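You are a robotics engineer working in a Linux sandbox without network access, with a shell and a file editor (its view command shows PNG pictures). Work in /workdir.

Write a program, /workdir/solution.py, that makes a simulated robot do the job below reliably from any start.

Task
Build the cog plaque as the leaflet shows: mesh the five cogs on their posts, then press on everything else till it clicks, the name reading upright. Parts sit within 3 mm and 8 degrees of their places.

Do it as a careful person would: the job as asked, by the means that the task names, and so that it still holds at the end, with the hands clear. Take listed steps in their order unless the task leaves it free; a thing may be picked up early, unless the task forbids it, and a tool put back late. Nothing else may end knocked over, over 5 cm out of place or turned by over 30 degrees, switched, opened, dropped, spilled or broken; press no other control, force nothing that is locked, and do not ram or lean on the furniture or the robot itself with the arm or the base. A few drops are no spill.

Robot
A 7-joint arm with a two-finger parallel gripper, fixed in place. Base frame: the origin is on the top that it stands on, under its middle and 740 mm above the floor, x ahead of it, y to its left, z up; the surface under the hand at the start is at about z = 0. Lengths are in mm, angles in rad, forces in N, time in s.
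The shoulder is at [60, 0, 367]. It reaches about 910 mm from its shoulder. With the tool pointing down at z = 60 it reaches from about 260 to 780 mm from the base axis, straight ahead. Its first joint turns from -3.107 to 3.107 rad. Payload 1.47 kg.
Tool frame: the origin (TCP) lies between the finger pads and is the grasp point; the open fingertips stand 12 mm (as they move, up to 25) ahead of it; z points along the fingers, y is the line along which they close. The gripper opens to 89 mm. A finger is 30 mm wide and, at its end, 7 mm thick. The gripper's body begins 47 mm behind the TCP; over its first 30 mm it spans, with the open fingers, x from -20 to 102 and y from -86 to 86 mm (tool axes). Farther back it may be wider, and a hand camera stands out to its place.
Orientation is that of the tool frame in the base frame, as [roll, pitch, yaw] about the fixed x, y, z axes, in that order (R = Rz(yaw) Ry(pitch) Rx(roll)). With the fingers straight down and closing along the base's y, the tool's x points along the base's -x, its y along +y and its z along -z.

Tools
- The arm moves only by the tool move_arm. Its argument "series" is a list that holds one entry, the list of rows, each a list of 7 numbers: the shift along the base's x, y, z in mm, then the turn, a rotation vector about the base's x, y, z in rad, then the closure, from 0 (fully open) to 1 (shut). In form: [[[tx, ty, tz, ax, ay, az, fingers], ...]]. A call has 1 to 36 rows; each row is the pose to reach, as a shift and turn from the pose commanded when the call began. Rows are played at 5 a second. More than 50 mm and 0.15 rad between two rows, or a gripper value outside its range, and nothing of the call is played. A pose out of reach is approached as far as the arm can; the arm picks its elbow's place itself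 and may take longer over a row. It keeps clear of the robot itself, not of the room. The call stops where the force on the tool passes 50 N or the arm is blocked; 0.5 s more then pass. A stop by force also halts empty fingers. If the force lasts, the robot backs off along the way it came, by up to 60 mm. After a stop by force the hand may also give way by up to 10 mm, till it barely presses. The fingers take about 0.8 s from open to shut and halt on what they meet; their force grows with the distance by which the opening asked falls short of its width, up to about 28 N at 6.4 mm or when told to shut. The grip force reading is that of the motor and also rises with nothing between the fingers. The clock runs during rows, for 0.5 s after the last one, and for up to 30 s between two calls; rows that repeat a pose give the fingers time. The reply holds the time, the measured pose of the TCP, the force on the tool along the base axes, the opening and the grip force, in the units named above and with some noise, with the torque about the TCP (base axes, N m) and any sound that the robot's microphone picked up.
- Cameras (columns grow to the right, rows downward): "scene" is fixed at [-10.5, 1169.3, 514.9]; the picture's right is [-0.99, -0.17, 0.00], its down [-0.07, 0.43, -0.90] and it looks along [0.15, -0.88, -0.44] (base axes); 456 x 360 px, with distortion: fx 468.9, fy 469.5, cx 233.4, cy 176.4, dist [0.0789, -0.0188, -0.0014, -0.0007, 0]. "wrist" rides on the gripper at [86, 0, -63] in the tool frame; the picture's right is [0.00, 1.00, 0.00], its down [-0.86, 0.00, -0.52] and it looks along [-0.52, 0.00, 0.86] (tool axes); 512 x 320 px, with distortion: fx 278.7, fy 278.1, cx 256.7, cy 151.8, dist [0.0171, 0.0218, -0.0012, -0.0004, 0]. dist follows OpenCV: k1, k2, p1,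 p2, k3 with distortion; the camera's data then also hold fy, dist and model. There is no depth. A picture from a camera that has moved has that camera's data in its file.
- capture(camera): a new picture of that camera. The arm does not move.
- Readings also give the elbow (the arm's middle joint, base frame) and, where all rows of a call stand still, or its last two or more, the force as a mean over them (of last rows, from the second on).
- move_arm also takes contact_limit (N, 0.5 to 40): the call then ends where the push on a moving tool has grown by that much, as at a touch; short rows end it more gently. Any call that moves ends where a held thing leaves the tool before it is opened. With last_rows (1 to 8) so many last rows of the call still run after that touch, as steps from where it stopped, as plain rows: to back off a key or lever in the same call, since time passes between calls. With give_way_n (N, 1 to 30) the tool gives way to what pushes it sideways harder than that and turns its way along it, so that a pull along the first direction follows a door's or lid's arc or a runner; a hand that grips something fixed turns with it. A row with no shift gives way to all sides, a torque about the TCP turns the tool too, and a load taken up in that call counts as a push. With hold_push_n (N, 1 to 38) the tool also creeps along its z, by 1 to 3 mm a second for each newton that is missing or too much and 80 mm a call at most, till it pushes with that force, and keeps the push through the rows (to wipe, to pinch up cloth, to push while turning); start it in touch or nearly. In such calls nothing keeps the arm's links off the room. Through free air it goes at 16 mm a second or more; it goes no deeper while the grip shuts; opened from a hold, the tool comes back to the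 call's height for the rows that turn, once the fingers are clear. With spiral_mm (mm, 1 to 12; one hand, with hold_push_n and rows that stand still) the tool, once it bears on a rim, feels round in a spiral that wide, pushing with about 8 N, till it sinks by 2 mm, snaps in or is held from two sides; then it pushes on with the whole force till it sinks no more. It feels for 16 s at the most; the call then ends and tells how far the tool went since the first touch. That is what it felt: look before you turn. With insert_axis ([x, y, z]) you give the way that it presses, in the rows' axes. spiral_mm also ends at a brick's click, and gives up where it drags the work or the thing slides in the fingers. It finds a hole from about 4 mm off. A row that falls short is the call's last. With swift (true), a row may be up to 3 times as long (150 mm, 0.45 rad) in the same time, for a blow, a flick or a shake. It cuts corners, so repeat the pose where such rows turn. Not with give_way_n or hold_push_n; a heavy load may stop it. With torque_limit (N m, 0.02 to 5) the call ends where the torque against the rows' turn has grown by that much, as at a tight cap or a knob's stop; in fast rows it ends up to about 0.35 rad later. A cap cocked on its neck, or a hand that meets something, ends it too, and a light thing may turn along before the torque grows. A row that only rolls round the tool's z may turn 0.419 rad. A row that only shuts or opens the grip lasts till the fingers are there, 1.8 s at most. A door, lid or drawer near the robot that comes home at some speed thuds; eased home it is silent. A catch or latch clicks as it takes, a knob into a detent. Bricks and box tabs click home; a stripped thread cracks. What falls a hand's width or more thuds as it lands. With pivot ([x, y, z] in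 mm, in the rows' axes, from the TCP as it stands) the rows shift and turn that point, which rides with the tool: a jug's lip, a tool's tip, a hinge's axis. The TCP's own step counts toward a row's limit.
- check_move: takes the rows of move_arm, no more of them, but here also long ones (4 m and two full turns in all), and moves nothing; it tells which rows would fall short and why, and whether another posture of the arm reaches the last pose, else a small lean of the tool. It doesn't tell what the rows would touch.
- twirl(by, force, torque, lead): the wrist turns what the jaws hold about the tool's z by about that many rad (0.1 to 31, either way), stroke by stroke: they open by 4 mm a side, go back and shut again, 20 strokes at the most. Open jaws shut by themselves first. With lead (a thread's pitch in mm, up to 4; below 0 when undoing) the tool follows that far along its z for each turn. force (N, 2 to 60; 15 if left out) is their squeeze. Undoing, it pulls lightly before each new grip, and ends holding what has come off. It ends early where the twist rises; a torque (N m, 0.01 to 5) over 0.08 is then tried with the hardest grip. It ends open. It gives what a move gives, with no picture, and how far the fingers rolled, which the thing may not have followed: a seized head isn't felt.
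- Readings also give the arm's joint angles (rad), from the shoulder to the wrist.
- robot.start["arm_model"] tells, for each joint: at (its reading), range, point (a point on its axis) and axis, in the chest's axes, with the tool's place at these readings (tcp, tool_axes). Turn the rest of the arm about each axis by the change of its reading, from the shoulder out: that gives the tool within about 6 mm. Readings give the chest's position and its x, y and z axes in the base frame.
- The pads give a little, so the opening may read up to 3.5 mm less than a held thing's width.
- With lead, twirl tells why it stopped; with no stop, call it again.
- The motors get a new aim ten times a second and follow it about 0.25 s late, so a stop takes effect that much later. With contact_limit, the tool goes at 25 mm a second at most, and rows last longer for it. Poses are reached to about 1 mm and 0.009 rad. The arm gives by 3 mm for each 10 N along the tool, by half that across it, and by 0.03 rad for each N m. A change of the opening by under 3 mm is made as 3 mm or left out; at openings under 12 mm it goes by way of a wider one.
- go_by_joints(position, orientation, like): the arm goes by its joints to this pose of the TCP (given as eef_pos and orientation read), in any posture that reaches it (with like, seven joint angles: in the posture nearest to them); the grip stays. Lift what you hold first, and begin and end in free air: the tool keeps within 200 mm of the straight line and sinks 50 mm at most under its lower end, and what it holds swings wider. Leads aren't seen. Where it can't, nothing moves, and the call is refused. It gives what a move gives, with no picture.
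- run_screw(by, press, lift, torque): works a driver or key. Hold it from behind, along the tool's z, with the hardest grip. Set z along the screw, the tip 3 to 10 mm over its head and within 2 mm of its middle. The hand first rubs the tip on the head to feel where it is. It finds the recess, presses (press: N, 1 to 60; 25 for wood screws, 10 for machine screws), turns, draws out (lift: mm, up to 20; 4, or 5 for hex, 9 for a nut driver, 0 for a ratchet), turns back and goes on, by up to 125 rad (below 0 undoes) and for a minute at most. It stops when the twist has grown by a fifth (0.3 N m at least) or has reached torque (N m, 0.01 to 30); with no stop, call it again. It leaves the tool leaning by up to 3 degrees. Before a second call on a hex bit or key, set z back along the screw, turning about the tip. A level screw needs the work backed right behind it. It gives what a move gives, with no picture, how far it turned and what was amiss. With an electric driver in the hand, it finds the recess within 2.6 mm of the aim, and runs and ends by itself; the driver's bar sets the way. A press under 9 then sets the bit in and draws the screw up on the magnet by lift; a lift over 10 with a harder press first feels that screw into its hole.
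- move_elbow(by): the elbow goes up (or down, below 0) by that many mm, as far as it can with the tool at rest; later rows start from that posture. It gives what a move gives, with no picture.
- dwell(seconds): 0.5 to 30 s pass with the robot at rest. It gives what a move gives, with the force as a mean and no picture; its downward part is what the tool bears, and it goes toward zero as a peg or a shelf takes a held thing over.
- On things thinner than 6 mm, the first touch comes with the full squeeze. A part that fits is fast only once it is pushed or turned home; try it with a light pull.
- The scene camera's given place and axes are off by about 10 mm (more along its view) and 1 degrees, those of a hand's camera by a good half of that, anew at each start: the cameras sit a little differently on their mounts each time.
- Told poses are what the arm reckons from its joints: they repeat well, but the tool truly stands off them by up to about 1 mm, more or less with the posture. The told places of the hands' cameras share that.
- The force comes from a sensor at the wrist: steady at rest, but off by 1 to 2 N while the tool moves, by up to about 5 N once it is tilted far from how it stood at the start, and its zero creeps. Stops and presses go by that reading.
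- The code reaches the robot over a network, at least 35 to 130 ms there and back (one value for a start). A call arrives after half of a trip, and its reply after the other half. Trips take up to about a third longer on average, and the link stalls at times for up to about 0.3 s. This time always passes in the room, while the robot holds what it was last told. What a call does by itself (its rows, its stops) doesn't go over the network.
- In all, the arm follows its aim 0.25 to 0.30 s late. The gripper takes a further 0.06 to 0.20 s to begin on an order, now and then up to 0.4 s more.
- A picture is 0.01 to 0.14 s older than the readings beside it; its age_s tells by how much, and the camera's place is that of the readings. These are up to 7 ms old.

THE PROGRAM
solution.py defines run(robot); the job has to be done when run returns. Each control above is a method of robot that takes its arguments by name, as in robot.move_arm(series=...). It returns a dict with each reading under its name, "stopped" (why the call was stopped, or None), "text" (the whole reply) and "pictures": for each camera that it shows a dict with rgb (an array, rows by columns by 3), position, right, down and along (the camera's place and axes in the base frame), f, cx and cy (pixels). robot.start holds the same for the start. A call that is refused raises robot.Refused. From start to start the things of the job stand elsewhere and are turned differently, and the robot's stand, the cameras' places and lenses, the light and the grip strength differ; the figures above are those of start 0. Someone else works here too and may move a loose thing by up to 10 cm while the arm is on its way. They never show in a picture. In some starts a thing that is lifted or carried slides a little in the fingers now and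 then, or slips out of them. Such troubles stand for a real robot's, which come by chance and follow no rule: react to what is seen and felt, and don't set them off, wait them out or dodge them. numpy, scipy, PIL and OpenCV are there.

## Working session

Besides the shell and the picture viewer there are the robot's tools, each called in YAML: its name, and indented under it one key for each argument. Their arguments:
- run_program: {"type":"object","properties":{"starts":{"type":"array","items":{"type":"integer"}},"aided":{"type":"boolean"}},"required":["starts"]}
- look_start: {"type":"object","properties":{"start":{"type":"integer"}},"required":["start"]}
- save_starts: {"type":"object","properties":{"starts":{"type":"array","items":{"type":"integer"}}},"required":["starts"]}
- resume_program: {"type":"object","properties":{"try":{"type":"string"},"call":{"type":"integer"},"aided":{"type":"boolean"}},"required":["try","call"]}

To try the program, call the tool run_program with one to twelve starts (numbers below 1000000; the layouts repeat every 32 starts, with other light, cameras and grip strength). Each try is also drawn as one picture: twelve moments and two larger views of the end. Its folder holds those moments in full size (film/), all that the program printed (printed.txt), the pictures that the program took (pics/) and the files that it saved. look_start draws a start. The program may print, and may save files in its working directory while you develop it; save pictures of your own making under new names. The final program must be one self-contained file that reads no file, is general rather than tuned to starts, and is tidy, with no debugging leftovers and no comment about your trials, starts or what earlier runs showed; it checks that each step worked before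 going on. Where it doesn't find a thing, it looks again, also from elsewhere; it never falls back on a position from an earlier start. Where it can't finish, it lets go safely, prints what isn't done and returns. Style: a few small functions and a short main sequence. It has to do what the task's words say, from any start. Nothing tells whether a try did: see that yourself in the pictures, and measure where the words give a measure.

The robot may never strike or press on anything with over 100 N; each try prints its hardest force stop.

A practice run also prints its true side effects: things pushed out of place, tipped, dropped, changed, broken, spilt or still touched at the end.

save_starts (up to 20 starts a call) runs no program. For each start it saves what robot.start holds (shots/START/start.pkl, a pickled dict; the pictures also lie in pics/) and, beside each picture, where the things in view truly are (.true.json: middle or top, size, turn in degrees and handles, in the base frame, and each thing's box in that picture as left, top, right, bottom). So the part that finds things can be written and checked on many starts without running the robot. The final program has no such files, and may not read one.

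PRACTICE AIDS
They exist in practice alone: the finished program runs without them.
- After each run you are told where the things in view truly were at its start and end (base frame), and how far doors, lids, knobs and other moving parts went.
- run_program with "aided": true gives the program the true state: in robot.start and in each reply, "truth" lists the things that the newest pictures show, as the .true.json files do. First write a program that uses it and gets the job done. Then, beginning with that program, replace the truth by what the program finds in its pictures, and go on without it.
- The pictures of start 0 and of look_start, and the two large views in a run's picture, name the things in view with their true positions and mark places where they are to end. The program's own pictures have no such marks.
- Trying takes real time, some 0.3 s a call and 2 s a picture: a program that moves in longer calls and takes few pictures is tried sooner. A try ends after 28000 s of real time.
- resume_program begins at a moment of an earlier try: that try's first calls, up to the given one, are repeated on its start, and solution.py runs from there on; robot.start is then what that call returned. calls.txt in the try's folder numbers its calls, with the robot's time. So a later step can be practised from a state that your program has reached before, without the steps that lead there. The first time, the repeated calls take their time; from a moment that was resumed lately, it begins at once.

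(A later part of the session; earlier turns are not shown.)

```bash
cd /workdir; wc -l src/*.py dev/*.py; cat src/10_base.py src/20_camera.py src/30_plaque.py
```

```text
    71 src/10_base.py
    65 src/20_camera.py
   143 src/30_plaque.py
    91 src/40_room.py
   133 src/45_parts.py
   146 src/47_fit.py
   152 src/50_arm.py
   151 src/60_cell.py
    81 src/70_find.py
   126 src/72_locate.py
   130 src/75_plan.py
   210 src/80_act.py
    78 src/85_main.py
    28 dev/a1.py
    11 dev/a2.py
    22 dev/a3.py
    21 dev/a4.py
    11 dev/a5.py
    16 dev/a6.py
    21 dev/a7.py
    12 dev/a8.py
    17 dev/b1.py
    21 dev/b2.py
    18 dev/b3.py
    16 dev/b4.py
     9 dev/b5.py
    22 dev/b6.py
    20 dev/b7.py
     9 dev/b8.py
    13 dev/b9.py
    31 dev/cam0.py
    38 dev/devtail.py
    22 dev/e1.py
    27 dev/e2.py
    17 dev/e3.py
    37 dev/e4.py
    25 dev/e5.py
    27 dev/e6.py
    41 dev/e7.py
    21 dev/e8.py
    19 dev/e9.py
    66 dev/explib.py
    64 dev/load.py
    15 dev/mont.py
     0 dev/none.py
    14 dev/truth.py
  2328 total
"""Build the cog plaque: five meshed cogs, crank knob, rose caps, pearl pins, dial and name plate.

Lengths are in mm. A pose is a 4x4 matrix. The plaque's frame has its origin in the middle of its
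face, x to the reader's right and y towards the leaflet. A part's frame has its origin in the middle
of its foot and z along its axis.
"""
from dataclasses import dataclass

import cv2
import numpy as np
from scipy import ndimage
from scipy.linalg import block_diag
from scipy.optimize import least_squares
from scipy.spatial.transform import Rotation

X, Y, Z = np.eye(3)
rad = np.radians


class Trouble(Exception):
    """A step did not work out."""


# ---------------------------------------------------------------- poses

def pose(at=(0, 0, 0), turn=(0, 0, 0)):
    """The pose with this origin and this rotation vector."""
    T = np.eye(4)
    T[:3, :3] = cv2.Rodrigues(np.array(turn, float))[0]
    T[:3, 3] = at
    return T


def inv(T):
    return np.linalg.inv(T)


def apply(T, points):
    return np.asarray(points, float) @ T[:3, :3].T + T[:3, 3]


def turn_of(T):
    return Rotation.from_matrix(T[..., :3, :3]).as_rotvec()


def yaw_of(T):
    return np.arctan2(T[1, 0], T[0, 0])


def shifted(T, by):
    """The pose moved along the base's axes."""
    return pose(by) @ T


def heading(angle):
    angle = np.asarray(angle, float)
    return np.stack([np.cos(angle), np.sin(angle), 0 * angle], -1)


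def unit(v):
    return v / np.maximum(np.linalg.norm(v, axis=-1, keepdims=True), 1e-9)


def wrap(angle, period=2 * np.pi):
    return (angle + period / 2) % period - period / 2


def hand_pose(at, yaw, tilt=0.0):
    """Fingers down, the camera's side facing yaw; a tilt above 0 raises the camera's side."""
    return pose(at, Z * yaw) @ np.diag([1.0, -1, -1, 1]) @ pose(turn=Y * tilt)


# ---------------------------------------------------------------- pictures

class Shot:
    """One picture and the camera that took it. mount is the correction of the camera's told pose."""

    def __init__(self, picture, mount=np.eye(4)):
        self.rgb = np.asarray(picture["rgb"]).astype(np.float32)
        axes = np.array([picture["right"], picture["down"], picture["along"]], float).T
        self.told = pose(picture["position"], Rotation.from_matrix(axes).as_rotvec())
        self.focal = np.array([picture["f"], picture.get("fy", picture["f"])])
        self.middle = np.array([picture["cx"], picture["cy"]])
        self.dist = np.array(picture.get("dist", np.zeros(5)), float)
        self.size = np.array(self.rgb.shape[1::-1])
        self.hidden, self.layers = np.zeros(self.rgb.shape[:2], np.uint8), {}
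        self.remount(mount)

    def remount(self, mount):
        self.pose = self.told @ mount
        self.eye = self.pose[:3, 3]

    def project(self, points):
        c = (np.asarray(points, float) - self.eye) @ self.pose[:3, :3]
        depth = np.maximum(c[..., 2], 1.0)
        x, y = np.clip(c[..., 0] / depth, -2, 2), np.clip(c[..., 1] / depth, -2, 2)
        k1, k2, p1, p2, k3 = self.dist
        r = x * x + y * y
        bounded = np.minimum(r, 1.5)
        gain = 1 + bounded * (k1 + bounded * (k2 + bounded * k3))
        return np.stack([x * gain + 2 * p1 * x * y + p2 * (r + 2 * x * x),
                         y * gain + 2 * p2 * x * y + p1 * (r + 2 * y * y)], -1) * self.focal + self.middle

    def sees(self, pixels, border=2):
        inside = ((pixels >= border) & (pixels <= self.size - 1 - border)).all(-1)
        at = np.clip(np.round(pixels), 0, self.size - 1).astype(int)
        return inside & (self.hidden[at[..., 1], at[..., 0]] == 0)

    def flatten(self, plane, half, step):
        """The picture as a map of a pose's xy plane (rows along y), and where that map is valid."""
        xs, ys = (np.arange(-round(h / step), round(h / step) + 1) * step for h in half)
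        pixels = self.project(apply(plane, np.stack(np.broadcast_arrays(xs, ys[:, None], 0.0), -1)))
        return sample(self.rgb, pixels), self.sees(pixels)

    def grain(self, point):
        """The size of a pixel at this point."""
        return np.linalg.norm(point - self.eye) / self.focal[0]


def sample(image, pixels):
    return cv2.remap(image, pixels.astype(np.float32), None, cv2.INTER_LINEAR, borderMode=cv2.BORDER_REPLICATE)


def blur(image, sigma):
    return cv2.GaussianBlur(image, (0, 0), sigma)


def peak(score):
    """The highest value of a map and its column and row, to a fraction of a cell."""
    _, best, _, (u, v) = cv2.minMaxLoc(score)
    at = np.array([u, v], float)
    if 0 < u < score.shape[1] - 1 and 0 < v < score.shape[0] - 1:
        for k, (low, high) in enumerate([score[v, [u - 1, u + 1]], score[[v - 1, v + 1], u]]):
            at[k] += 0.5 * (high - low) / max(2 * best - low - high, 1e-9)
    return best, at


# ---------------------------------------------------------------- the plaque

PLAQUE_HALF = (130, 85)
PLAQUE_TOP = 20.0
PAPER = np.array([1.03, 1, 0.84])
HOLES = [(-116, -70), (-116, 70), (116, 70), (116, -70)]
DIAL_AT, NAME_AT = (64.2, -52), (-14, -56)
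MARKS = ([(x, y, 9) for x, y in HOLES] + [(x, y, 11) for x in (-97, 97) for y in (-72, 72)]
         + [(x, 66, 14) for x in (-66, -30, 6, 42, 72)] + [(*DIAL_AT, 22)]
         + [(x, y, 8) for x in (-41, 13) for y in (-45, -69)])


def draw_plaque(step=0.125, half=(160, 115)):
    """The red channel of the bare plaque on its mat, seen from above."""
    x = np.arange(-half[0], half[0] + step / 2, step, dtype=np.float32)[None, :]
    y = np.arange(-half[1], half[1] + step / 2, step, dtype=np.float32)[:, None]
    face = np.where((abs(x) < PLAQUE_HALF[0]) & (abs(y) < PLAQUE_HALF[1]), 72, 100).astype(np.float32)
    face[(abs(x) < 102.5) & (abs(y) < 78.5)] = 220
    frame = np.maximum(abs(x) - 100.05, abs(y) - 76.05)
    face[(abs(wrap(x, 12)) / 5.6 + abs(wrap(y - 55, 16)) / 8 < 1) & (y > 47) & (frame < 0)] = 150
    face[abs(frame) < 0.75] = 120
    u, v = abs(x - NAME_AT[0]) - 27, abs(y - NAME_AT[1]) - 11
    face[abs(np.hypot(np.maximum(u, 0), np.maximum(v, 0)) - 2.9) < 0.3] = 130
    face[abs(np.hypot(x - DIAL_AT[0], y - DIAL_AT[1]) - 18.8) < 0.3] = 130
    face[np.hypot(abs(x) - HOLES[2][0], abs(y) - HOLES[2][1]) < 2.75] = 15
    return blur(face, 1.5)[::4, ::4]


FACE, FACE_STEP = draw_plaque(), 0.5


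def detail(red, sigma):
    """An image without its slow changes of light."""
    level = np.log(red + 25)
    return blur(level, sigma / 4) - blur(level, sigma)


def find_plaque(shot, around, half, step, yaws=rad(np.arange(0, 360, 3))):
    """The pose at which the plaque fits a picture best, and how well, from -1 to 1."""
    plane = pose(around)
    rgb, valid = shot.flatten(plane, (half, half), step)
    level = np.log(rgb[..., 0] + 25)
    seen = np.where(valid, level, np.median(level)) + np.random.default_rng(0).normal(0, 0.05, level.shape)
    model = blur(np.log(FACE + 25), 0.6 * step / FACE_STEP)
    n = round(170 / step)
    cells = np.stack(np.broadcast_arrays(np.arange(-n, n + 1), np.arange(-n, n + 1)[:, None], 0), -1)
    best = (-1, None)
    for yaw in yaws:
        local = apply(pose(turn=-Z * yaw), cells * step)[..., :2]
        pattern = sample(model, local / FACE_STEP + np.array(FACE.shape[::-1]) // 2)
        inside = (abs(local) < np.add(PLAQUE_HALF, 12)).all(-1)
        pattern = (pattern - pattern[inside].mean()) * inside
        window = inside.astype(np.float32)
        match, total, power = (cv2.matchTemplate(image.astype(np.float32), kernel, cv2.TM_CCORR)
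                               for image, kernel in ((seen, pattern), (seen - 5, window), ((seen - 5) ** 2, window)))
        spread = np.sqrt(np.maximum(power - total ** 2 / window.sum(), 1) * (pattern ** 2).sum())
        score, at = peak((match / spread).astype(np.float32))
        if score > best[0]:
            best = (score, plane @ pose([*((at + n - round(half / step)) * step), 0], Z * yaw))
    return best[1], best[0]


def find_marks(shot, plaque, reach):
    """The printed marks and holes that a picture shows: their places on the plaque and their pixels."""
    middle = np.array(FACE.shape[::-1]) // 2
    rgb, valid = shot.flatten(plaque, middle * FACE_STEP, FACE_STEP)
    seen = detail(rgb[..., 0], 5)
    places, pixels = [], []
    for x, y, half in MARKS:
        u, v = middle + np.round(np.array([x, y]) / FACE_STEP).astype(int)
        n, m = round(half / FACE_STEP), round((half + reach) / FACE_STEP)
        if not valid[v - n - 4:v + n + 5, u - n - 4:u + n + 5].all():
            continue
        place = np.array([*((np.array([u, v]) - middle) * FACE_STEP), 0])
        soft = 0.7 * shot.grain(apply(plaque, place)) / FACE_STEP
        pattern = detail(blur(FACE[v - n - 16:v + n + 17, u - n - 16:u + n + 17], soft), 5)[16:-16, 16:-16]
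        score, at = peak(cv2.matchTemplate(seen[v - m:v + m + 1, u - m:u + m + 1], pattern, cv2.TM_CCOEFF_NORMED))
        if score > 0.68 and abs(at - (m - n)).max() < m - n:
            places.append(place)
            pixels.append(shot.project(apply(plaque, place + [*((at - (m - n)) * FACE_STEP), 0])))
    return np.reshape(places, (-1, 3)), np.reshape(pixels, (-1, 2))


def fit_plaque(shot, plaque, reaches=(4, 2)):
    """The plaque's pose as this picture shows it, or None if too few of its marks agree."""
    for reach in reaches:
        places, pixels = find_marks(shot, plaque, reach)
        if len(places) < 3:
            return None

        def moved(v):
            return plaque @ pose(v[:3], Z * v[3] / 100)

        fit = least_squares(lambda v: np.r_[(shot.project(apply(moved(v), places)) - pixels).ravel(), v[2:] * 0.15],
                            np.zeros(4), loss="cauchy", f_scale=0.5)
        plaque = moved(fit.x)
    agreeing = np.linalg.norm(fit.fun[:-2].reshape(-1, 2), axis=1) < 1.2
    return plaque if agreeing.sum() >= max(3, 0.6 * len(agreeing)) else None


def refind_plaque(shot, plaque):
    """The plaque's pose, where it may be a few centimetres and degrees off the given one; None if it is not seen."""
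    yaws = yaw_of(plaque) + rad(np.arange(-4, 5, 2))
    tries = [find_plaque(shot, plaque[:3, 3] + Z * up, 210, 1.5, yaws) for up in (-14, -7, 0, 7, 14)]
    return fit_plaque(shot, max(tries, key=lambda found: found[1])[0], (5, 4, 2))


def adjust(shots, marks, plaque):
    """The camera's mount and the plaque's pose that agree best with the marks found in some pictures."""
    def unpack(v):
        return pose(v[:3], v[3:6] / 100), plaque @ pose(v[6:9], Z * v[9] / 100)

    def misfit(v):
        mount, where = unpack(v)
        for shot in shots:
            shot.remount(mount)
        errors = [(shot.project(apply(where, places)) - pixels).ravel() for shot, (places, pixels) in zip(shots, marks)]
        return np.concatenate(errors + [v[:3] * 0.04, v[3:6] * 0.3, [(where[2, 3] - PLAQUE_TOP) * 0.3]])

    first = least_squares(misfit, np.zeros(10), loss="soft_l1")
    best = least_squares(misfit, first.x, loss="cauchy", f_scale=0.7).x
    misfit(best)
    return unpack(best)


def calibrate(shots, plaque):
    """The hand camera's mount and the plaque's pose, from pictures of the plaque taken from several sides."""
    mount, used, marks = np.eye(4), [], []
    for shot in shots:
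        shot.remount(mount)
        seen = refind_plaque(shot, plaque)
        if seen is not None:
            used, marks = used + [shot], marks + [find_marks(shot, seen, 3)]
            mount, plaque = adjust(used, marks, plaque)
    for reach in (4, 2):
        for shot in shots:
            shot.remount(mount)
        marks = [find_marks(shot, plaque, reach) for shot in shots]
        if sum(len(places) >= 6 for places, _ in marks) < len(shots) - 2:
            raise Trouble("the plaque's print is not seen well enough")
        mount, plaque = adjust(shots, marks, plaque)
    return mount, plaque
```

```bash
cd /workdir; cat src/40_room.py src/45_parts.py src/47_fit.py
```

```text
# ---------------------------------------------------------------- obstacles

class Block:
    """A box from z = low to high in a pose; with a radius its upright edges are rounded, up to a cylinder."""

    def __init__(self, T, half, low, high, radius=0.0, margin=0.0):
        self.pose = T @ pose(Z * (low + high) / 2)
        self.half, self.radius, self.margin = np.array([*half, (high - low) / 2]), radius, margin

    def distance(self, points):
        q = abs((points - self.pose[:3, 3]) @ self.pose[:3, :3]) - self.half
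        flat = np.hypot(np.maximum(q[..., 0], 0), np.maximum(q[..., 1], 0)) + np.minimum(q[..., :2].max(-1), 0) - self.radius
        return np.hypot(np.maximum(flat, 0), np.maximum(q[..., 2], 0)) + np.minimum(np.maximum(flat, q[..., 2]), 0)

    def skin(self):
        """Points that span the block."""
        steps = [np.linspace(-h, h, int(h / 15) + 2) for h in self.half]
        corners = np.stack(np.meshgrid(*steps), -1).reshape(-1, 1, 3)
        points = (corners + self.radius * heading(np.arange(16) * np.pi / 8)).reshape(-1, 3)
        return apply(self.pose, np.unique(points.round(3), axis=0))


def rod(T, radius, low, high, margin=0.0):
    return Block(T, (0, 0), low, high, radius, margin)


def clearance(balls, blocks):
    """The least room, up to 30 mm, that each set of balls (x, y, z, radius) leaves to the blocks."""
    room = np.full(balls.shape[:-1], 30.0)
    middle = balls[..., :3].mean(tuple(range(balls.ndim - 2)))
    spread = (np.linalg.norm(balls[..., :3] - middle, axis=-1) + balls[..., 3]).reshape(-1, len(middle)).max(0)
    for block in blocks:
        near = np.flatnonzero(block.distance(middle) < spread + block.margin + 30)
        if len(near):
            some = balls[..., near, :]
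            room[..., near] = np.minimum(room[..., near], block.distance(some[..., :3]) - some[..., 3] - block.margin)
    return room.min(-1)


def carried(poses, balls):
    """A set of balls at each of several poses."""
    poses = np.asarray(poses)
    centres = balls[:, :3] @ poses[..., :3, :3].swapaxes(-1, -2) + poses[..., None, :3, 3]
    return np.concatenate([centres, np.broadcast_to(balls[:, 3:], centres.shape[:-1] + (1,))], -1)


def hide(shot, hulls, grow=1):
    """Mark as hidden the pixels that some sets of points span, and so many pixels around them."""
    for points in hulls:
        points = points[(points - shot.eye) @ shot.pose[:3, 2] > 15]
        if len(points) > 2:
            outline = cv2.convexHull(np.round(shot.project(points)).astype(np.int32))
            cv2.fillConvexPoly(shot.hidden, outline, 1)
            cv2.polylines(shot.hidden, [outline], True, 1, 2 * grow + 1)


COLUMN = rod(pose([60, 0, 0]), 52, 100, 420, 5)
STAND = [Block(pose([0, 43, 0]), (141, 176), 0, 100, margin=5), COLUMN, rod(pose([-90, 180, 0]), 32, 100, 1200, 10)]
MAT_HALF, MAT_TOP = (380, 130), 6.0
RAIL_AT, RAIL_TOP = 345, 18.0
SHEET_HALF, SHEET_LEAN = (210, 149), rad(63)


SHEET_PICTURES = [(0.55, [(-178, 0), (-73, -17), (-89, -78), (-197, -59)]),
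                  (0.15, [(-45, 19), (61, 1), (46, -60), (-61, -40)]),
                  (0.05, [(74, 15), (197, 15), (197, -67), (74, -67)])]


def sheet_pose(mat, x, y, yaw=0.0):
    """The middle of the leaflet's sheet, when the middle of its foot stands at this place by the mat."""
    return mat @ pose([x, y, 0], Z * yaw) @ pose(turn=X * SHEET_LEAN) @ pose([0, SHEET_HALF[1], 0])


def find_sheet(shot, mat, step=2.5):
    """The leaflet's pose, from the three dark pictures in its lower row, and how well they fit."""
    pattern = np.ones((45, 169), np.float32)
    for shade, corners in SHEET_PICTURES:
        cv2.fillConvexPoly(pattern, np.round(np.add(corners, (210, 85)) / step).astype(np.int32), shade)
    pattern = blur(pattern, 1.2)
    best = (-1, None)
    for foot in range(135, 211, 5):
        for yaw in rad(np.arange(-12, 13, 2)):
            middle = sheet_pose(mat, 0, foot, yaw)
            rgb, valid = shot.flatten(middle @ pose([0, -87, 0]), (330, 55), step)
            level = np.log(rgb.mean(2) + 25)
            seen = np.where(valid, level, np.median(level)).astype(np.float32)
            score, at = peak(cv2.matchTemplate(seen, pattern, cv2.TM_CCOEFF_NORMED))
            if score > best[0]:
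                best = (score, middle @ pose(X * (at[0] * step - 120)))
    return best[1], best[0]

# ---------------------------------------------------------------- the parts

class Shape:
    """A solid, given by rings from foot to top: (radius or radii round the axis, z, whether the next band is coloured)."""

    def __init__(self, rings, count=48):
        rows = []
        for (r0, z0, paint), (r1, z1, _) in zip(rings, rings[1:]):
            steps = max(1, int((z1 - z0) / 1.5))
            rows += [(r0 + (r1 - r0) * k / steps + np.zeros(count), z0 + (z1 - z0) * k / steps, paint) for k in range(steps)]
        self.radii = np.array([row[0] for row in rows] + [np.zeros(count)]) + 0.01
        self.levels = np.array([row[1] for row in rows] + [rings[-1][1]]) + np.arange(len(self.radii)) * 1e-4
        self.middle = Z * self.levels[-1] / 2
        grid = self.radii[..., None] * heading(np.arange(count) * 2 * np.pi / count) + self.levels[:, None, None] * Z
        self.points = grid.reshape(-1, 3)
        self.size = np.linalg.norm(self.points - self.middle, axis=1).max()
        after = np.roll(grid, -1, 1)
        self.normals = unit(np.cross(after[1:] - grid[:-1], grid[1:] - after[:-1])).reshape(-1, 3)
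        self.centres = ((grid[:-1] + grid[1:] + after[:-1] + after[1:]) / 4).reshape(-1, 3)
        self.paint = np.repeat([row[2] for row in rows], count)
        faces = np.arange(len(self.paint)).reshape(-1, count)
        self.starts = np.vstack([*grid[1:-1], *grid[:-1]])
        self.ends = np.vstack([*after[1:-1], *grid[1:]])
        self.faces = np.array([np.r_[faces[:-1].ravel(), np.roll(faces, 1, 1).ravel()], np.r_[faces[1:].ravel(), faces.ravel()]])
        a, b = self.faces
        self.sharp = (self.paint[a] != self.paint[b]) | ((self.normals[a] * self.normals[b]).sum(1) < 0.5) & (b - a == count)

    def contains(self, points):
        count = self.radii.shape[1]
        row = np.interp(points[..., 2], self.levels, np.arange(len(self.levels)))
        column = np.arctan2(points[..., 1], points[..., 0]) * count / (2 * np.pi) % count
        radius = ndimage.map_coordinates(np.c_[self.radii, self.radii[:, 0]], [row, column], order=1)
        return np.hypot(points[..., 0], points[..., 1]) < radius - 0.02

    def edges(self, eye, spacing):
        """Evenly spread points on the edges seen from the eye; the way across each; the drop of colour that way;
        and whether the background lies there."""
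        front = ((eye - self.centres) * self.normals).sum(1) > 0
        first, second = front[self.faces]
        chosen = np.flatnonzero((first != second) | self.sharp & first & second)
        lengths = np.cumsum(np.linalg.norm(np.cross(self.ends[chosen] - self.starts[chosen], unit(eye)), axis=1))
        share = np.interp(np.arange(spacing / 2, lengths[-1], spacing), np.r_[0, lengths], np.arange(len(chosen) + 1))
        chosen = chosen[share.astype(int)]
        along = self.ends[chosen] - self.starts[chosen]
        points = self.starts[chosen] + along * (share % 1)[:, None]
        a, b = self.faces[:, chosen]
        outline = front[a] != front[b]
        sight, out = unit(eye - points), unit(self.normals[a] + self.normals[b])
        across = unit(np.cross(along, sight))
        across *= np.sign((across * np.where(outline[:, None], out, self.centres[b] - self.centres[a])).sum(1))[:, None]
        depths = np.linspace(-1, 1, 32) * abs(np.linspace(-1, 1, 32)) * 1.6 * self.size
        hits = self.contains((points + 0.5 * np.where(outline[:, None], across, out))[:, None] + sight[:, None] * depths[:, None])
        free = outline & ~hits.any(1)
        step = np.where(outline, self.paint[np.where(front[a], a, b)] * free, self.paint[a] - self.paint[b])
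        seen = ~hits[:, depths > 0.7].any(1)
        return points[seen], across[seen], step[seen], free[seen]


@dataclass(eq=False)
class Kind:
    """A kind of part."""
    name: str
    shape: Shape
    colour: tuple
    least: float            # the agreement with a picture from which it counts as seen
    slices: list            # its bulk, as (radius or half sides, from z, to z)
    band: tuple             # where the pads hold it: (width, from z, to z)
    free: float             # how much of its foot the fingers must leave free
    rests: tuple = (0,)     # the tilts at which it can lie, in degrees
    count: int = 1
    teeth: int = 0
    post: tuple = None

    def blocks(self, T, margin=0.0):
        peg = [rod(T @ pose(X * CRANK), 2.5, 5, CRANK_TOP, margin)] if self is BRASS else []
        return peg + [Block(T, size, low, high, margin=margin) if np.ndim(size) else rod(T, size, low, high, margin)
                      for size, low, high in self.slices]

    def balls(self):
        points = np.vstack([block.skin() for block in self.blocks(np.eye(4))])
        return np.c_[points, np.zeros(len(points))]


@dataclass(eq=False)
class Part:
    kind: Kind
    pose: np.ndarray
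    setbacks: int = 0

    @property
    def middle(self):
        return apply(self.pose, self.kind.shape.middle)

    def covers(self, point, margin):
        return min(block.distance(point) for block in self.kind.blocks(self.pose)) < margin


def cog(name, teeth, tip, post, colour, least=0.33):
    count = 24 * teeth
    off = abs(wrap(np.arange(count) * 2 * np.pi / count, 2 * np.pi / teeth))
    rim = np.interp(off, [0.5 / tip, 1.7 / (tip - 3), 2.2 / (tip - 6.3)], [tip, tip - 3, tip - 6.3])
    shape = Shape([(0, 0, 0), (3.1, 0, 1), (rim, 0, 1), (rim, 5, 1), (7.9, 5, 1), (7.9, 17, 1), (3.1, 17, 0), (0, 17, 0)], count)
    return Kind(name + " cog", shape, colour, least, [(tip, 0, 6), (8, 6, 17)], (16, 7, 17), 7.5, teeth=teeth, post=post)


def oblong(x, y, count=160):
    return 1 / abs(heading(np.arange(count) * 2 * np.pi / count)[:, :2] / (x, y)).max(1)


# Colours: hue and its tolerance in degrees, and the least and the greatest depth of colour.
GOLD, COPPER, TEAL, GREY = (-71, 16, 0.55, 9), (-39, 15, 0.33, 9), (181, 30, 0.35, 9), None
PINK, RED, PURPLE = (3, 22, 0.24, 0.75), (1, 16, 0.6, 9), (55, 30, 0.16, 9)
BRASS = cog("brass", 22, 35.5, (-67.5, 8.5), GOLD)
COGS = [BRASS, cog("steel", 10, 17.5, (-24.6, 33), GREY), cog("copper", 17, 28, (6.8, 5), COPPER),
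        cog("teal", 12, 20.5, (42.3, 31.8), TEAL), cog("iron", 15, 25, (77.6, 9.3), GREY, 0.25)]
KNOB = Kind("crank knob", Shape([(0, 0, 0), (3, 0, 1), (6, 0, 1), (6, 8, 1), (4.6, 12.5, 1), (4.6, 20, 1), (6.6, 26, 1),
                                 (6.6, 33.5, 1), (5, 36, 1), (0, 36, 1)]),
            RED, 0.45, [(6.5, 0, 36)], (13, 26, 34), 16, rests=(90, 0))
CAP = Kind("rose cap", Shape([(0, 0, 0), (3.5, 0, 1), (9.3, 0, 1), (9.3, 9, 1), (8, 9.3, 1), (8, 11.5, 1), (10.8, 13.5, 1),
                              (9.3, 16, 1), (5.5, 18.3, 1), (0, 19, 1)]),
           PINK, 0.42, [(9.5, 0, 12), (11.5, 12, 19)], (22, 10, 18), 4, rests=(0, 84, 180), count=5)
PIN = Kind("pearl pin", Shape([(0, 0, 1), (2.3, 0, 1), (2.3, 8, 1), (7.5, 8, 1), (7.5, 17.5, 1), (7.2, 17.5, 0), (6.5, 20.3, 0),
                               (4.8, 22.4, 0), (2.5, 23.6, 0), (0, 24, 0)]),
           GOLD, 0.33, [(2.3, 0, 8), (7.5, 8, 24)], (15, 8, 17.5), 7, rests=(91, 121, 0), count=4)
DIAL = Kind("dial", Shape([(0, 0, 0), (2.5, 0, 1), (17, 0, 1), (17, 10, 1), (15, 10, 0), (0, 10, 0)]),
            GOLD, 0.36, [(17, 0, 10)], (34, 2, 10), 2.5)
NAME = Kind("name plate", Shape([(0, 0, 1), (oblong(28, 12), 0, 1), (oblong(28, 12), 10, 1), (oblong(26.3, 10.4), 10, 0),
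                                 (oblong(24.9, 9), 10, 1), (0, 10, 1)], 160),
            PURPLE, 0.3, [((28, 12), 0, 10)], (24, 2, 10), 2.5)
KINDS = [KNOB, CAP, NAME] + [COGS[k] for k in (3, 2, 0)] + [DIAL, PIN, COGS[4], COGS[1]]
COG_SEAT, POST_TOP, CRANK, CRANK_TOP = 5.0, 29.0, 24.0, 13.0
PEGS = [DIAL_AT, (-32, -56), (4, -56)]

# ---------------------------------------------------------------- seeing parts

def ramp(value, width):
    return np.clip(0.5 + value / width, 0, 1)


def likeness(rgb, colour):
    """How much each pixel has a colour, from 0 to 1."""
    level = np.log(blur(rgb, 0.7) + 8)
    red, blue = level[..., 0] - level[..., 1], level[..., 2] - level[..., 1]
    depth = np.hypot(red, blue)
    if colour is GREY:
        return blur(ramp(red + 1.3 * blue + 0.08, 0.36) * ramp(0.27 - depth, 0.1) * ramp(rgb.mean(2) - 15, 16), 0.8)
    hue, tolerance, least, most = colour
    off = np.degrees(abs(wrap(np.arctan2(blue, red) - rad(hue))))
    return ramp(tolerance - off, 12) * ramp(depth - least, 0.5 * least) * ramp(most - depth, 0.3)


def layers(shot, kind):
    """A picture's brightness in three colours, and its likeness to a kind's colour."""
    if kind.colour not in shot.layers:
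        both = np.dstack([np.sqrt(blur(shot.rgb, 0.7) + 6), likeness(shot.rgb, kind.colour)])
        shot.layers[kind.colour] = both.astype(np.float32)
    return shot.layers[kind.colour]


class Outline:
    """The edges that a part at a pose has in a picture."""

    def __init__(self, kind, shot, T):
        points, across, step, free = kind.shape.edges(apply(inv(T), shot.eye), kind.shape.size / 18)
        points, across = apply(T, points), across @ T[:3, :3].T
        pixels = shot.project(points)
        shift = shot.project(points + across) - pixels
        seen = shot.sees(pixels)
        self.share, self.image = seen.mean(), layers(shot, kind)
        self.points, self.pixels, self.step, self.free = points[seen], pixels[seen], step[seen, None], free[seen]
        self.ways, self.across = unit(shift[seen]), across[seen] * np.linalg.norm(shift[seen], axis=1)[:, None]

    def beside(self, offsets):
        return sample(self.image, self.pixels[:, None] + self.ways[:, None] * offsets[:, None])

    def evidence(self, offsets):
        """How like each edge the picture is, so many pixels across it."""
        drop = self.beside(offsets - 0.9) - self.beside(offsets + 0.9)
        strength = np.linalg.norm(drop[..., :3], axis=2)
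        return strength / (strength + 1.5) + 0.8 * self.step * drop[..., 3]


def agreement(kind, shots, T):
    """How well some pictures show a part at a pose: edges in their places and not beside them, its colour not around it."""
    scores = np.zeros(len(shots))
    for k, shot in enumerate(shots):
        edges = Outline(kind, shot, T)
        if edges.share > 0.1:
            like = edges.evidence(np.array([0, -3.0, 3.0]))
            spill = edges.beside(np.array([2.0, 3.5]) / shot.grain(T[:3, 3]))[..., 3].mean(1) * edges.free * (kind.colour is not GREY)
            scores[k] = (like[:, 0] - 0.5 * like[:, 1:].mean(1) - 0.6 * spill).mean() * min(1, edges.share / 0.6)
    return scores.mean()


def refine(kind, shots, guess, spread, reach=4.0, axes=np.eye(6), start=None):
    """The pose near a guess at which a part's edges meet those in some pictures.

    spread tells how far off the guess may be, along and about the given axes; reach how far to look for edges.
    """
    centre = pose(kind.shape.middle)
    prior = axes @ np.diag(1 / np.square(spread)) @ axes.T
    home, T = guess @ centre, (guess if start is None else start) @ centre
    for width in np.r_[np.geomspace(reach, 0.7, 7), 0.5, 0.5]:
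        normal, pull = prior.copy(), prior @ np.r_[home[:3, 3] - T[:3, 3], turn_of(home @ inv(T))]
        for shot in shots:
            edges = Outline(kind, shot, T @ inv(centre))
            if edges.share > 0.1:
                window = max(width / shot.grain(T[:3, 3]), 1.0)
                offsets = np.linspace(-2.2, 2.2, 2 * int(3 * window) + 5) * window
                belief = np.exp(7 * edges.evidence(offsets) - 0.5 * (offsets / window) ** 2)
                belief /= belief.sum(1, keepdims=True)
                mean = belief @ offsets
                weight = 0.15 / (belief @ offsets ** 2 - 0.75 * mean ** 2 + 0.2)
                J = np.c_[edges.across, np.cross(edges.points - T[:3, 3], edges.across)]
                normal += J.T @ (J * weight[:, None])
                pull += J.T @ (weight * mean * 1.3)
        move = np.linalg.solve(normal, pull)
        T = pose(T[:3, 3] + move[:3], move[3:]) @ pose(-T[:3, 3]) @ T
    return T @ inv(centre)


def ground(points, blocks):
    """The height of what lies under some points."""
    heights = np.full(len(points), -100.0)
    for block in blocks:
        level = np.c_[points[:, :2], np.full(len(points), block.pose[2, 3])]
        heights = np.maximum(heights, np.where(block.distance(level) < 0, block.pose[2, 3] + block.half[2], -100))
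    return heights


def resting(kind, at, yaw, tilt, floor):
    """A part's pose when it lies this way on the floor, with its middle over a place."""
    T = pose([at[0], at[1], 0], Z * yaw) @ pose(turn=Y * tilt) @ pose(-kind.shape.middle)
    return shifted(T, Z * (ground(np.array([at]), floor)[0] - apply(T, kind.shape.points)[:, 2].min()))


def slid(T, kind, shot, spot):
    """A part's pose, moved sideways onto the line from the camera to a spot."""
    middle, ray = apply(T, kind.shape.middle), spot - shot.eye
    return shifted(T, shot.eye + ray * (middle[2] - shot.eye[2]) / ray[2] - middle)


def recognise(kind, shots, spot, floor):
    """The best score and pose for a part that the first of some pictures shows at a spot."""
    found = []
    for tilt in rad(kind.rests):
        turns = 4 if kind.teeth else 12 if kind is NAME or 0.1 < tilt < 3 else 1
        for yaw in np.arange(turns) * 2 * np.pi / turns / max(kind.teeth, 1):
            guess = slid(resting(kind, spot, yaw, tilt, floor), kind, shots[0], spot)
            for along in (0, -11, 11) if kind is KNOB and tilt else (0,):
                T = refine(kind, shots, guess @ pose(Z * along), [8, 8, 2.5, 0.12, 0.12, 0.4])
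                found.append((agreement(kind, shots, T), T))
    return max(found, key=lambda both: both[0])


def sightings(shot, plane, half, kinds, step=1.5):
    """Spots on a plane at which a picture may show a part, as (kind, spot)."""
    rgb, valid = shot.flatten(plane, half, step)
    grey = np.sqrt(blur(rgb.mean(2), 0.6) + 6)
    slope = cv2.Sobel(grey, cv2.CV_32F, 1, 0) + 1j * cv2.Sobel(grey, cv2.CV_32F, 0, 1)
    grain = slope ** 2 / (abs(slope) ** 2 + 6) * valid
    cells = np.arange(-28, 29) * step
    around = cells + 1j * cells[:, None]
    found = []
    for kind in kinds:
        radius = kind.shape.radii.max()
        tint = (likeness(rgb, kind.colour) * valid).astype(np.float32)
        maps = [] if kind is DIAL else [(blur(tint, 0.5 * radius / step) - blur(tint, 1.5 * radius / step), 0.06 if kind.colour is GREY else 0.1)]
        if kind.teeth or kind is DIAL:
            ring = np.exp(-0.5 * ((abs(around) - radius + (3 if kind.teeth else 1)) / 1.8) ** 2)
            ring = ring / ring.sum() * np.exp(2j * np.angle(around)) * (-1 if kind.teeth else 1)
            maps.append((sum(cv2.filter2D(part(grain).astype(np.float32), -1, part(ring)) for part in (np.real, np.imag)), 0.13))
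        for score, least in maps:
            rows, columns = np.nonzero((score == ndimage.maximum_filter(score, int(2 * radius / step))) & (score > least) & valid)
            for k in np.argsort(-score[rows, columns])[:kind.count + 3]:
                cell = np.array([columns[k], rows[k]]) - np.array(score.shape[::-1]) // 2
                found.append((kind, apply(plane, [*(cell * step), 0])))
    return found
```

```bash
cd /workdir; cat src/50_arm.py src/60_cell.py
```

```text
# ---------------------------------------------------------------- the arm

FULL_GAP = 88.7


def tip_reach(gap):
    """How far the fingertips stand ahead of the TCP."""
    return np.interp(gap, [0, 15, 24, 36, 53, 71, FULL_GAP], [24.8, 25.2, 25.0, 24.4, 22.4, 18.4, 12.2])


def lattice(xs, ys, zs, radius):
    points = np.stack(np.meshgrid(xs, ys, zs), -1).reshape(-1, 3)
    return np.c_[points, np.full(len(points), radius)]


def hand_balls(gap):
    """The hand as balls (x, y, z, radius) in the tool's frame."""
    tip, side = tip_reach(gap), np.array([-1, 1])
    inner = gap / 2
    return np.vstack([
        lattice(np.linspace(-14, 14, 7), np.outer([inner + 1, inner + 6], side).ravel(), [tip - 1], 1),
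        lattice(np.linspace(-11.5, 11.5, 5), side * (inner + 3.5), tip - np.array([5, 11]), 3.5),
        lattice(np.linspace(-12.5, 12.5, 6), side * (inner + 12), [tip - 10], 2),
        lattice([-8, 0, 8], side * (inner + 7), tip - np.array([16, 24, 32, 39]), 7),
        lattice([-7, 7], side * (inner + 9), [tip - 46], 11),
        lattice([-6, 6], side * (inner + 18), [tip - 60], 15),
        lattice([-6, 6], side * (inner + 27), [tip - 78], 17),
        lattice([-8, 8], [-36, -12, 12, 36], [-61], 16),
        lattice([-10, 10], [-28, 0, 28], [-88, -120], 28),
        lattice([-49], [-18, 0, 18], [-88, -106, -124], 9),
        lattice([48, 64, 78], [0], [0], 9) + np.array([[0, 0, -100, 0], [0, 0, -88, 0], [0, 0, -78, 0]]),
        lattice([90], [-5, 5], [-69], 23),
        lattice([0], [0], [-160, -200, -245], 50)])


def finger_hulls(T, gap):
    """The fingers as sets of corner points, each the hull of some cross-sections (width, from y, to y, z)."""
    tip, inner = tip_reach(gap), gap / 2
    pieces = [[(14, inner, inner + 7, tip + 0.3), (15.5, inner, inner + 7.5, tip - 4), (15.5, inner, inner + 7.5, tip - 38)],
              [(14, inner + 4, inner + 10, tip - 16), (14, inner + 4, inner + 15, tip - 40), (14, inner + 2, inner + 15, tip - 50)],
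              [(14, inner + 4, inner + 15, tip - 40), (18, 6, 40 + inner / 3, -62)]]
    return [apply(T, [[x, side * y, z] for wide, *ys, z in piece for x in (-wide, wide) for y in ys])
            for side in (-1, 1) for piece in pieces]


class Chain:
    """The arm's kinematics."""

    def __init__(self, start):
        model, chest = start["arm_model"], np.array(start["chest position"])
        self.rest = np.array(model["at"])
        self.limits = np.array(model["range"]).T + [[0.06], [-0.06]]
        self.points, self.axes = np.array(model["point"]) + chest, unit(np.array(model["axis"]))
        self.tool = pose(model["tcp"] + chest, Rotation.from_matrix(np.transpose(model["tool_axes"])).as_rotvec())
        self.cross = np.cross(np.eye(3), self.axes[:, None])

    def forward(self, joints):
        """For rows of joint angles: the tool's poses, and the joints' points and axes."""
        angles = (np.atleast_2d(joints) - self.rest)[..., None, None]
        turns = np.eye(3) + np.sin(angles) * self.cross + (1 - np.cos(angles)) * (self.cross @ self.cross)
        T = np.tile(np.eye(4), (len(angles), 1, 1))
        points, axes = np.empty((2, len(angles), 7, 3))
        for j in range(7):
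            points[:, j] = T[:, :3, :3] @ self.points[j] + T[:, :3, 3]
            axes[:, j] = T[:, :3, :3] @ self.axes[j]
            T[:, :3, :3] = T[:, :3, :3] @ turns[:, j]
            T[:, :3, 3] = points[:, j] - T[:, :3, :3] @ self.points[j]
        return T @ self.tool, points, axes

    def solve(self, target, seeds=None):
        """The elbow-up postures that reach a pose."""
        if seeds is None:
            out = target[:3, 3] - 200 * target[:3, 2] - self.points[0]
            if np.linalg.norm(out) > 740:
                return np.zeros((0, 7))
            seeds = [[np.arctan2(out[1], out[0]), 0.3, 0, 1.9, twist, bend, 0]
                     for twist, bend in ((0, 1), (1.4, 1), (-1.4, 1), (2.6, 0.7), (-2.6, 0.7), (0, -0.6), (2.6, -0.6), (-2.6, -0.6))]
        joints = np.array(seeds, float).reshape(-1, 7)
        for _ in range(30):
            T, points, axes = self.forward(joints)
            error = np.c_[(target[:3, 3] - T[:, :3, 3]) / 300, turn_of(target @ inv(T))]
            if abs(error).max() < 3e-4:
                break
            J = np.concatenate([np.cross(axes, T[:, None, :3, 3] - points) / 300, axes], 2)
            J[:, 2] = 0
            step = (J @ np.linalg.solve(J.transpose(0, 2, 1) @ J + 5e-4 * np.eye(6), error[..., None]))[..., 0]
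            joints += step / np.maximum(1, abs(step[:, :6]).max(1) / 0.5)[:, None]
            joints[:, :6] = np.clip(joints[:, :6], *self.limits[:, :6])
        joints[:, 6] = wrap(joints[:, 6])
        return joints[(abs(error).max(1) < 2e-3) & (abs(joints[:, 6]) < self.limits[1, 6])]

    def balls(self, joints):
        """For rows of joint angles: the forearm and the wrist as balls."""
        T, points, axes = self.forward(joints)
        wrist, ahead, across = points[:, 5], axes[:, 4], axes[:, 5]
        flange = T[:, :3, 3] - 245 * T[:, :3, 2]
        centres = ([wrist + across * k for k in (-35, 0, 35)] + [(wrist + flange) / 2]
                   + [wrist - ahead * k for k in (70, 140, 210, 280, 340)] + [points[:, 3]])
        radii = [52, 52, 52, 52, 62, 62, 58, 58, 62, 70]
        return np.concatenate([np.stack(centres, 1), np.broadcast_to(np.c_[radii], (len(T), len(radii), 1))], 2)


class Arm:
    """The robot's controls, with the latest readings."""

    def __init__(self, robot):
        self.robot, self.chain = robot, Chain(robot.start)
        self.mount, self.closure, self.clicks = np.eye(4), 0.0, 0
        self.read(robot.start)

    def read(self, reply):
        self.pose = pose(reply["eef_pos"], Rotation.from_euler("xyz", reply["orientation"]).as_rotvec())
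        self.joints = np.array(reply["joint angles"])
        self.gap = reply["finger_gap"]
        self.force = np.array(reply.get("mean force", reply["contact_force"]))
        self.clicks += any(line.startswith("heard") and ("snap" in line or "click" in line) for line in reply["text"].split("\n"))
        self.reply = reply
        return reply["stopped"]

    def rows(self, target, step):
        shift, turn = target[:3, 3] - self.pose[:3, 3], turn_of(target @ inv(self.pose))
        count = int(np.clip(np.ceil(max(np.linalg.norm(shift) / step, np.linalg.norm(turn) / 0.13)), 1, 34))
        return [[*map(float, np.r_[shift, turn] * k / count), self.closure] for k in range(1, count + 1)]

    def line(self, target, step=25, rest=0, **options):
        """Go straight to a pose. Returns why the move was stopped, or None."""
        rows = self.rows(target, step)
        return self.read(self.robot.move_arm(series=[rows + rows[-1:] * rest], **options))

    def settle(self, target, **options):
        """Go straight to a pose and take out what is left of the error."""
        for _ in range(3):
            stopped = self.line(target, **options)
            off = inv(target) @ self.pose
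            if stopped or (np.linalg.norm(off[:3, 3]) < 0.25 and np.linalg.norm(turn_of(off)) < 0.006):
                break
        return stopped

    def swing(self, joints, target):
        """Go to a pose by the joints."""
        angles = Rotation.from_matrix(target[:3, :3]).as_euler("xyz")
        return self.read(self.robot.go_by_joints(position=target[:3, 3].tolist(), orientation=angles.tolist(),
                                                 like=joints.tolist()))

    def fingers(self, gap):
        self.closure = float(np.clip(1 - gap / FULL_GAP, 0, 1))
        self.line(self.pose)

    def shot(self, camera="wrist"):
        return Shot(self.robot.capture(camera=camera)["pictures"][camera], self.mount if camera == "wrist" else np.eye(4))


# ---------------------------------------------------------------- moving about the workplace

CAMERA = pose([86, 0, -63], Y * -0.544) @ pose(turn=Z * np.pi / 2)
YAWS = rad(np.arange(0, 360, 15))


class Cell:
    """The arm and what is known of the things around it."""

    def __init__(self, robot):
        self.arm = Arm(robot)
        self.plaque = self.mat = self.sheet = None
        self.loose, self.fitted = [], []
        self.held = None
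        self.white = np.ones(3, np.float32)

    def lay_out(self, plaque):
        self.plaque, self.mat = plaque, shifted(plaque, -Z * PLAQUE_TOP)

    def screens(self):
        """The tall things that block the view."""
        wide = Block(sheet_pose(self.mat, 0, 150), np.add(SHEET_HALF, (100, 0)), -120, 0, margin=10)
        return STAND + [wide if self.sheet is None else Block(self.sheet, SHEET_HALF, -120, 0, margin=10)]

    def floor(self):
        """The table, the mat with its rail, and the plaque."""
        return [Block(self.mat, (2000, 2000), -100, 0), Block(self.mat, MAT_HALF, -10, MAT_TOP),
                Block(self.mat @ pose(X * RAIL_AT), (13, 110), 0, RAIL_TOP), Block(self.plaque, PLAQUE_HALF, -20, 0)]

    def walls(self):
        """The tall things and the bounds of the work space."""
        return self.screens() + [Block(self.mat @ pose(Y * 820), (2000, 500), 0, 2000),
                                 Block(self.mat @ pose(Y * 680), (2000, 500), 480, 2000),
                                 Block(self.mat @ pose(X * 1130), (500, 2000), 0, 2000)]

    def assembly(self):
        """The posts and what has been fitted."""
        blocks = [rod(self.plaque @ pose([*kind.post, 0]), radius, 0, high, 0.5)
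                  for kind in COGS for radius, high in ((7, COG_SEAT), (3, POST_TOP))]
        blocks += [rod(self.plaque @ pose([*at, 0]), 2, 0, 7) for at in PEGS]
        return blocks + [block for part in self.fitted for block in part.kind.blocks(self.plaque @ part.pose, 0.7)]

    def obstacles(self, but=None):
        loose = [block for part in self.loose if part is not but for block in part.kind.blocks(part.pose, 2)]
        return self.floor() + self.walls() + self.assembly() + loose

    def load(self, gap=None):
        """The hand and what it holds, as balls."""
        balls = hand_balls(self.arm.gap if gap is None else gap)
        return balls if self.held is None else np.vstack([balls, carried(self.held.pose, self.held.kind.balls())])

    def posture(self, poses, blocks):
        """Joint angles for the first of some nearby poses, from which the arm follows them all with room to spare."""
        chain = self.arm.chain
        options = chain.solve(poses[0])
        for joints in sorted(options, key=self.strain):
            track = [joints]
            for T in poses[1:]:
                track += list(chain.solve(T, track[-1]))
            if len(track) == len(poses) and abs(np.diff(track + track[-1:], axis=0)).max() < 1.0:
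                if clearance(chain.balls(track), blocks).min() > 0 and clearance(chain.balls(track)[:, :4], STAND).min() > 10:
                    return joints
        return None

    def strain(self, joints):
        """How awkward a posture is, and how far off."""
        awkward = 4 * (joints[5] < 0) + 8 * max(0.25 - abs(joints[5]), 0) + max(abs(joints[4]) - 1.5, 0)
        return awkward + 0.3 * abs(joints - self.arm.joints).sum()

    def route(self, goal):
        """Postures that lead to the goal with room all the way."""
        chain, blocks, load = self.arm.chain, self.obstacles(), self.load()
        things = [block for block in blocks if block is not COLUMN]

        def roomy(balls, things, wanted):
            rooms = clearance(balls, things)
            way = np.r_[0, np.cumsum(np.linalg.norm(np.diff(balls[:, 0, :3], axis=0), axis=1))]
            return (rooms > np.minimum(wanted, np.minimum(rooms[0] + 0.1 * way, rooms[-1] + 0.1 * (way[-1] - way)) - 1.5)).all()

        def free(a, b):
            track = np.linspace(a, b, int(abs(b - a).max() / 0.04) + 3)
            return roomy(carried(chain.forward(track)[0], load), blocks, 22) and roomy(chain.balls(track), things, 6)

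        def raised(joints):
            T = chain.forward(joints)[0][0]
            inward = -unit((T[:3, 3] - chain.points[0]) * [1, 1, 0])
            found = [chain.solve(shifted(T, Z * up + inward * back), joints)
                     for up, back in ((50, 0), (60, 50), (120, 0), (120, 80), (120, -80), (200, 0), (200, -100))]
            return [[]] + [[q[0]] for q in found if len(q) and free(joints, q[0])]

        start = self.arm.joints
        if free(start, goal):
            return [goal]
        ways = sorted(((a, b) for a in raised(start) for b in raised(goal)), key=lambda way: len(way[0] + way[1]))
        over = [[]] + [[q] for up in (200, 260) for yaw in YAWS[::6]
                       for q in chain.solve(hand_pose(apply(self.mat, [0, -40, up]), yaw))[:1]]
        for middle in over:
            for first, last in ways:
                stops = [([start] + first)[-1]] + middle + [(last + [goal])[0]]
                if all(free(a, b) for a, b in zip(stops, stops[1:])):
                    return first + middle + last + [goal]
        raise Trouble("there is no free way")

    def travel(self, target, goal):
        """Bring the hand to a pose, in the given posture."""
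        arm, start = self.arm, self.arm.joints
        for stop in self.route(goal):
            count = int(abs(stop - start)[:6].max() / 1.3) + 1
            for joints in np.linspace(start, stop, count + 1)[1:]:
                last = np.allclose(joints, goal)
                try:
                    stopped = arm.swing(joints, target if last else arm.chain.forward(joints)[0][0])
                except arm.robot.Refused as refusal:
                    raise Trouble(f"the move was refused: {refusal}") from None
                if stopped:
                    raise Trouble(f"the move was stopped: {stopped}")
            start = stop

    def photo(self, masked=True):
        """A picture from the hand, in balanced colours and with the fingers and the tall things marked as hidden."""
        shot = self.arm.shot()
        shot.rgb *= self.white
        hide(shot, finger_hulls(self.arm.pose, self.arm.gap))
        if masked:
            hide(shot, [block.skin() for block in self.screens()], 3)
        return shot

    def look(self, point, distance, yaw=None, slant=0.0, aside=0.0, masked=True):
        """A picture of a point: from about this far, with the camera's side facing about this way, slant off the plumb."""
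        yaw = yaw_of(self.arm.pose) if yaw is None else yaw
        wishes = sorted((abs(turn) + 2.5 * abs(lean - slant) + farther / 80, turn, lean, farther)
                        for turn in wrap(YAWS) for lean in slant + rad([0, 16, -14, 32]) for farther in (0, 50, -40)
                        if farther >= 0 or distance > 250)
        blocks, load = self.obstacles(), self.load()
        for _, turn, lean, farther in wishes:
            T = hand_pose((0, 0, 0), yaw + turn, 0.544 - lean)
            eye = apply(T @ CAMERA, [0, 0, 0])
            T = shifted(T, point - apply(T @ CAMERA, [aside, -0.08 * distance, distance + farther]))
            sight = np.c_[np.linspace(point + Z * 25, eye + T[:3, 3], 12), np.zeros(12)]
            if clearance(carried(T, load), blocks) < 15 or clearance(sight, self.screens()) < -3:
                continue
            joints = self.posture([T], blocks)
            if joints is not None:
                try:
                    self.travel(T, joints)
                except Trouble:
                    continue
                return self.photo(masked)
        raise Trouble("there is no place to look from")
```

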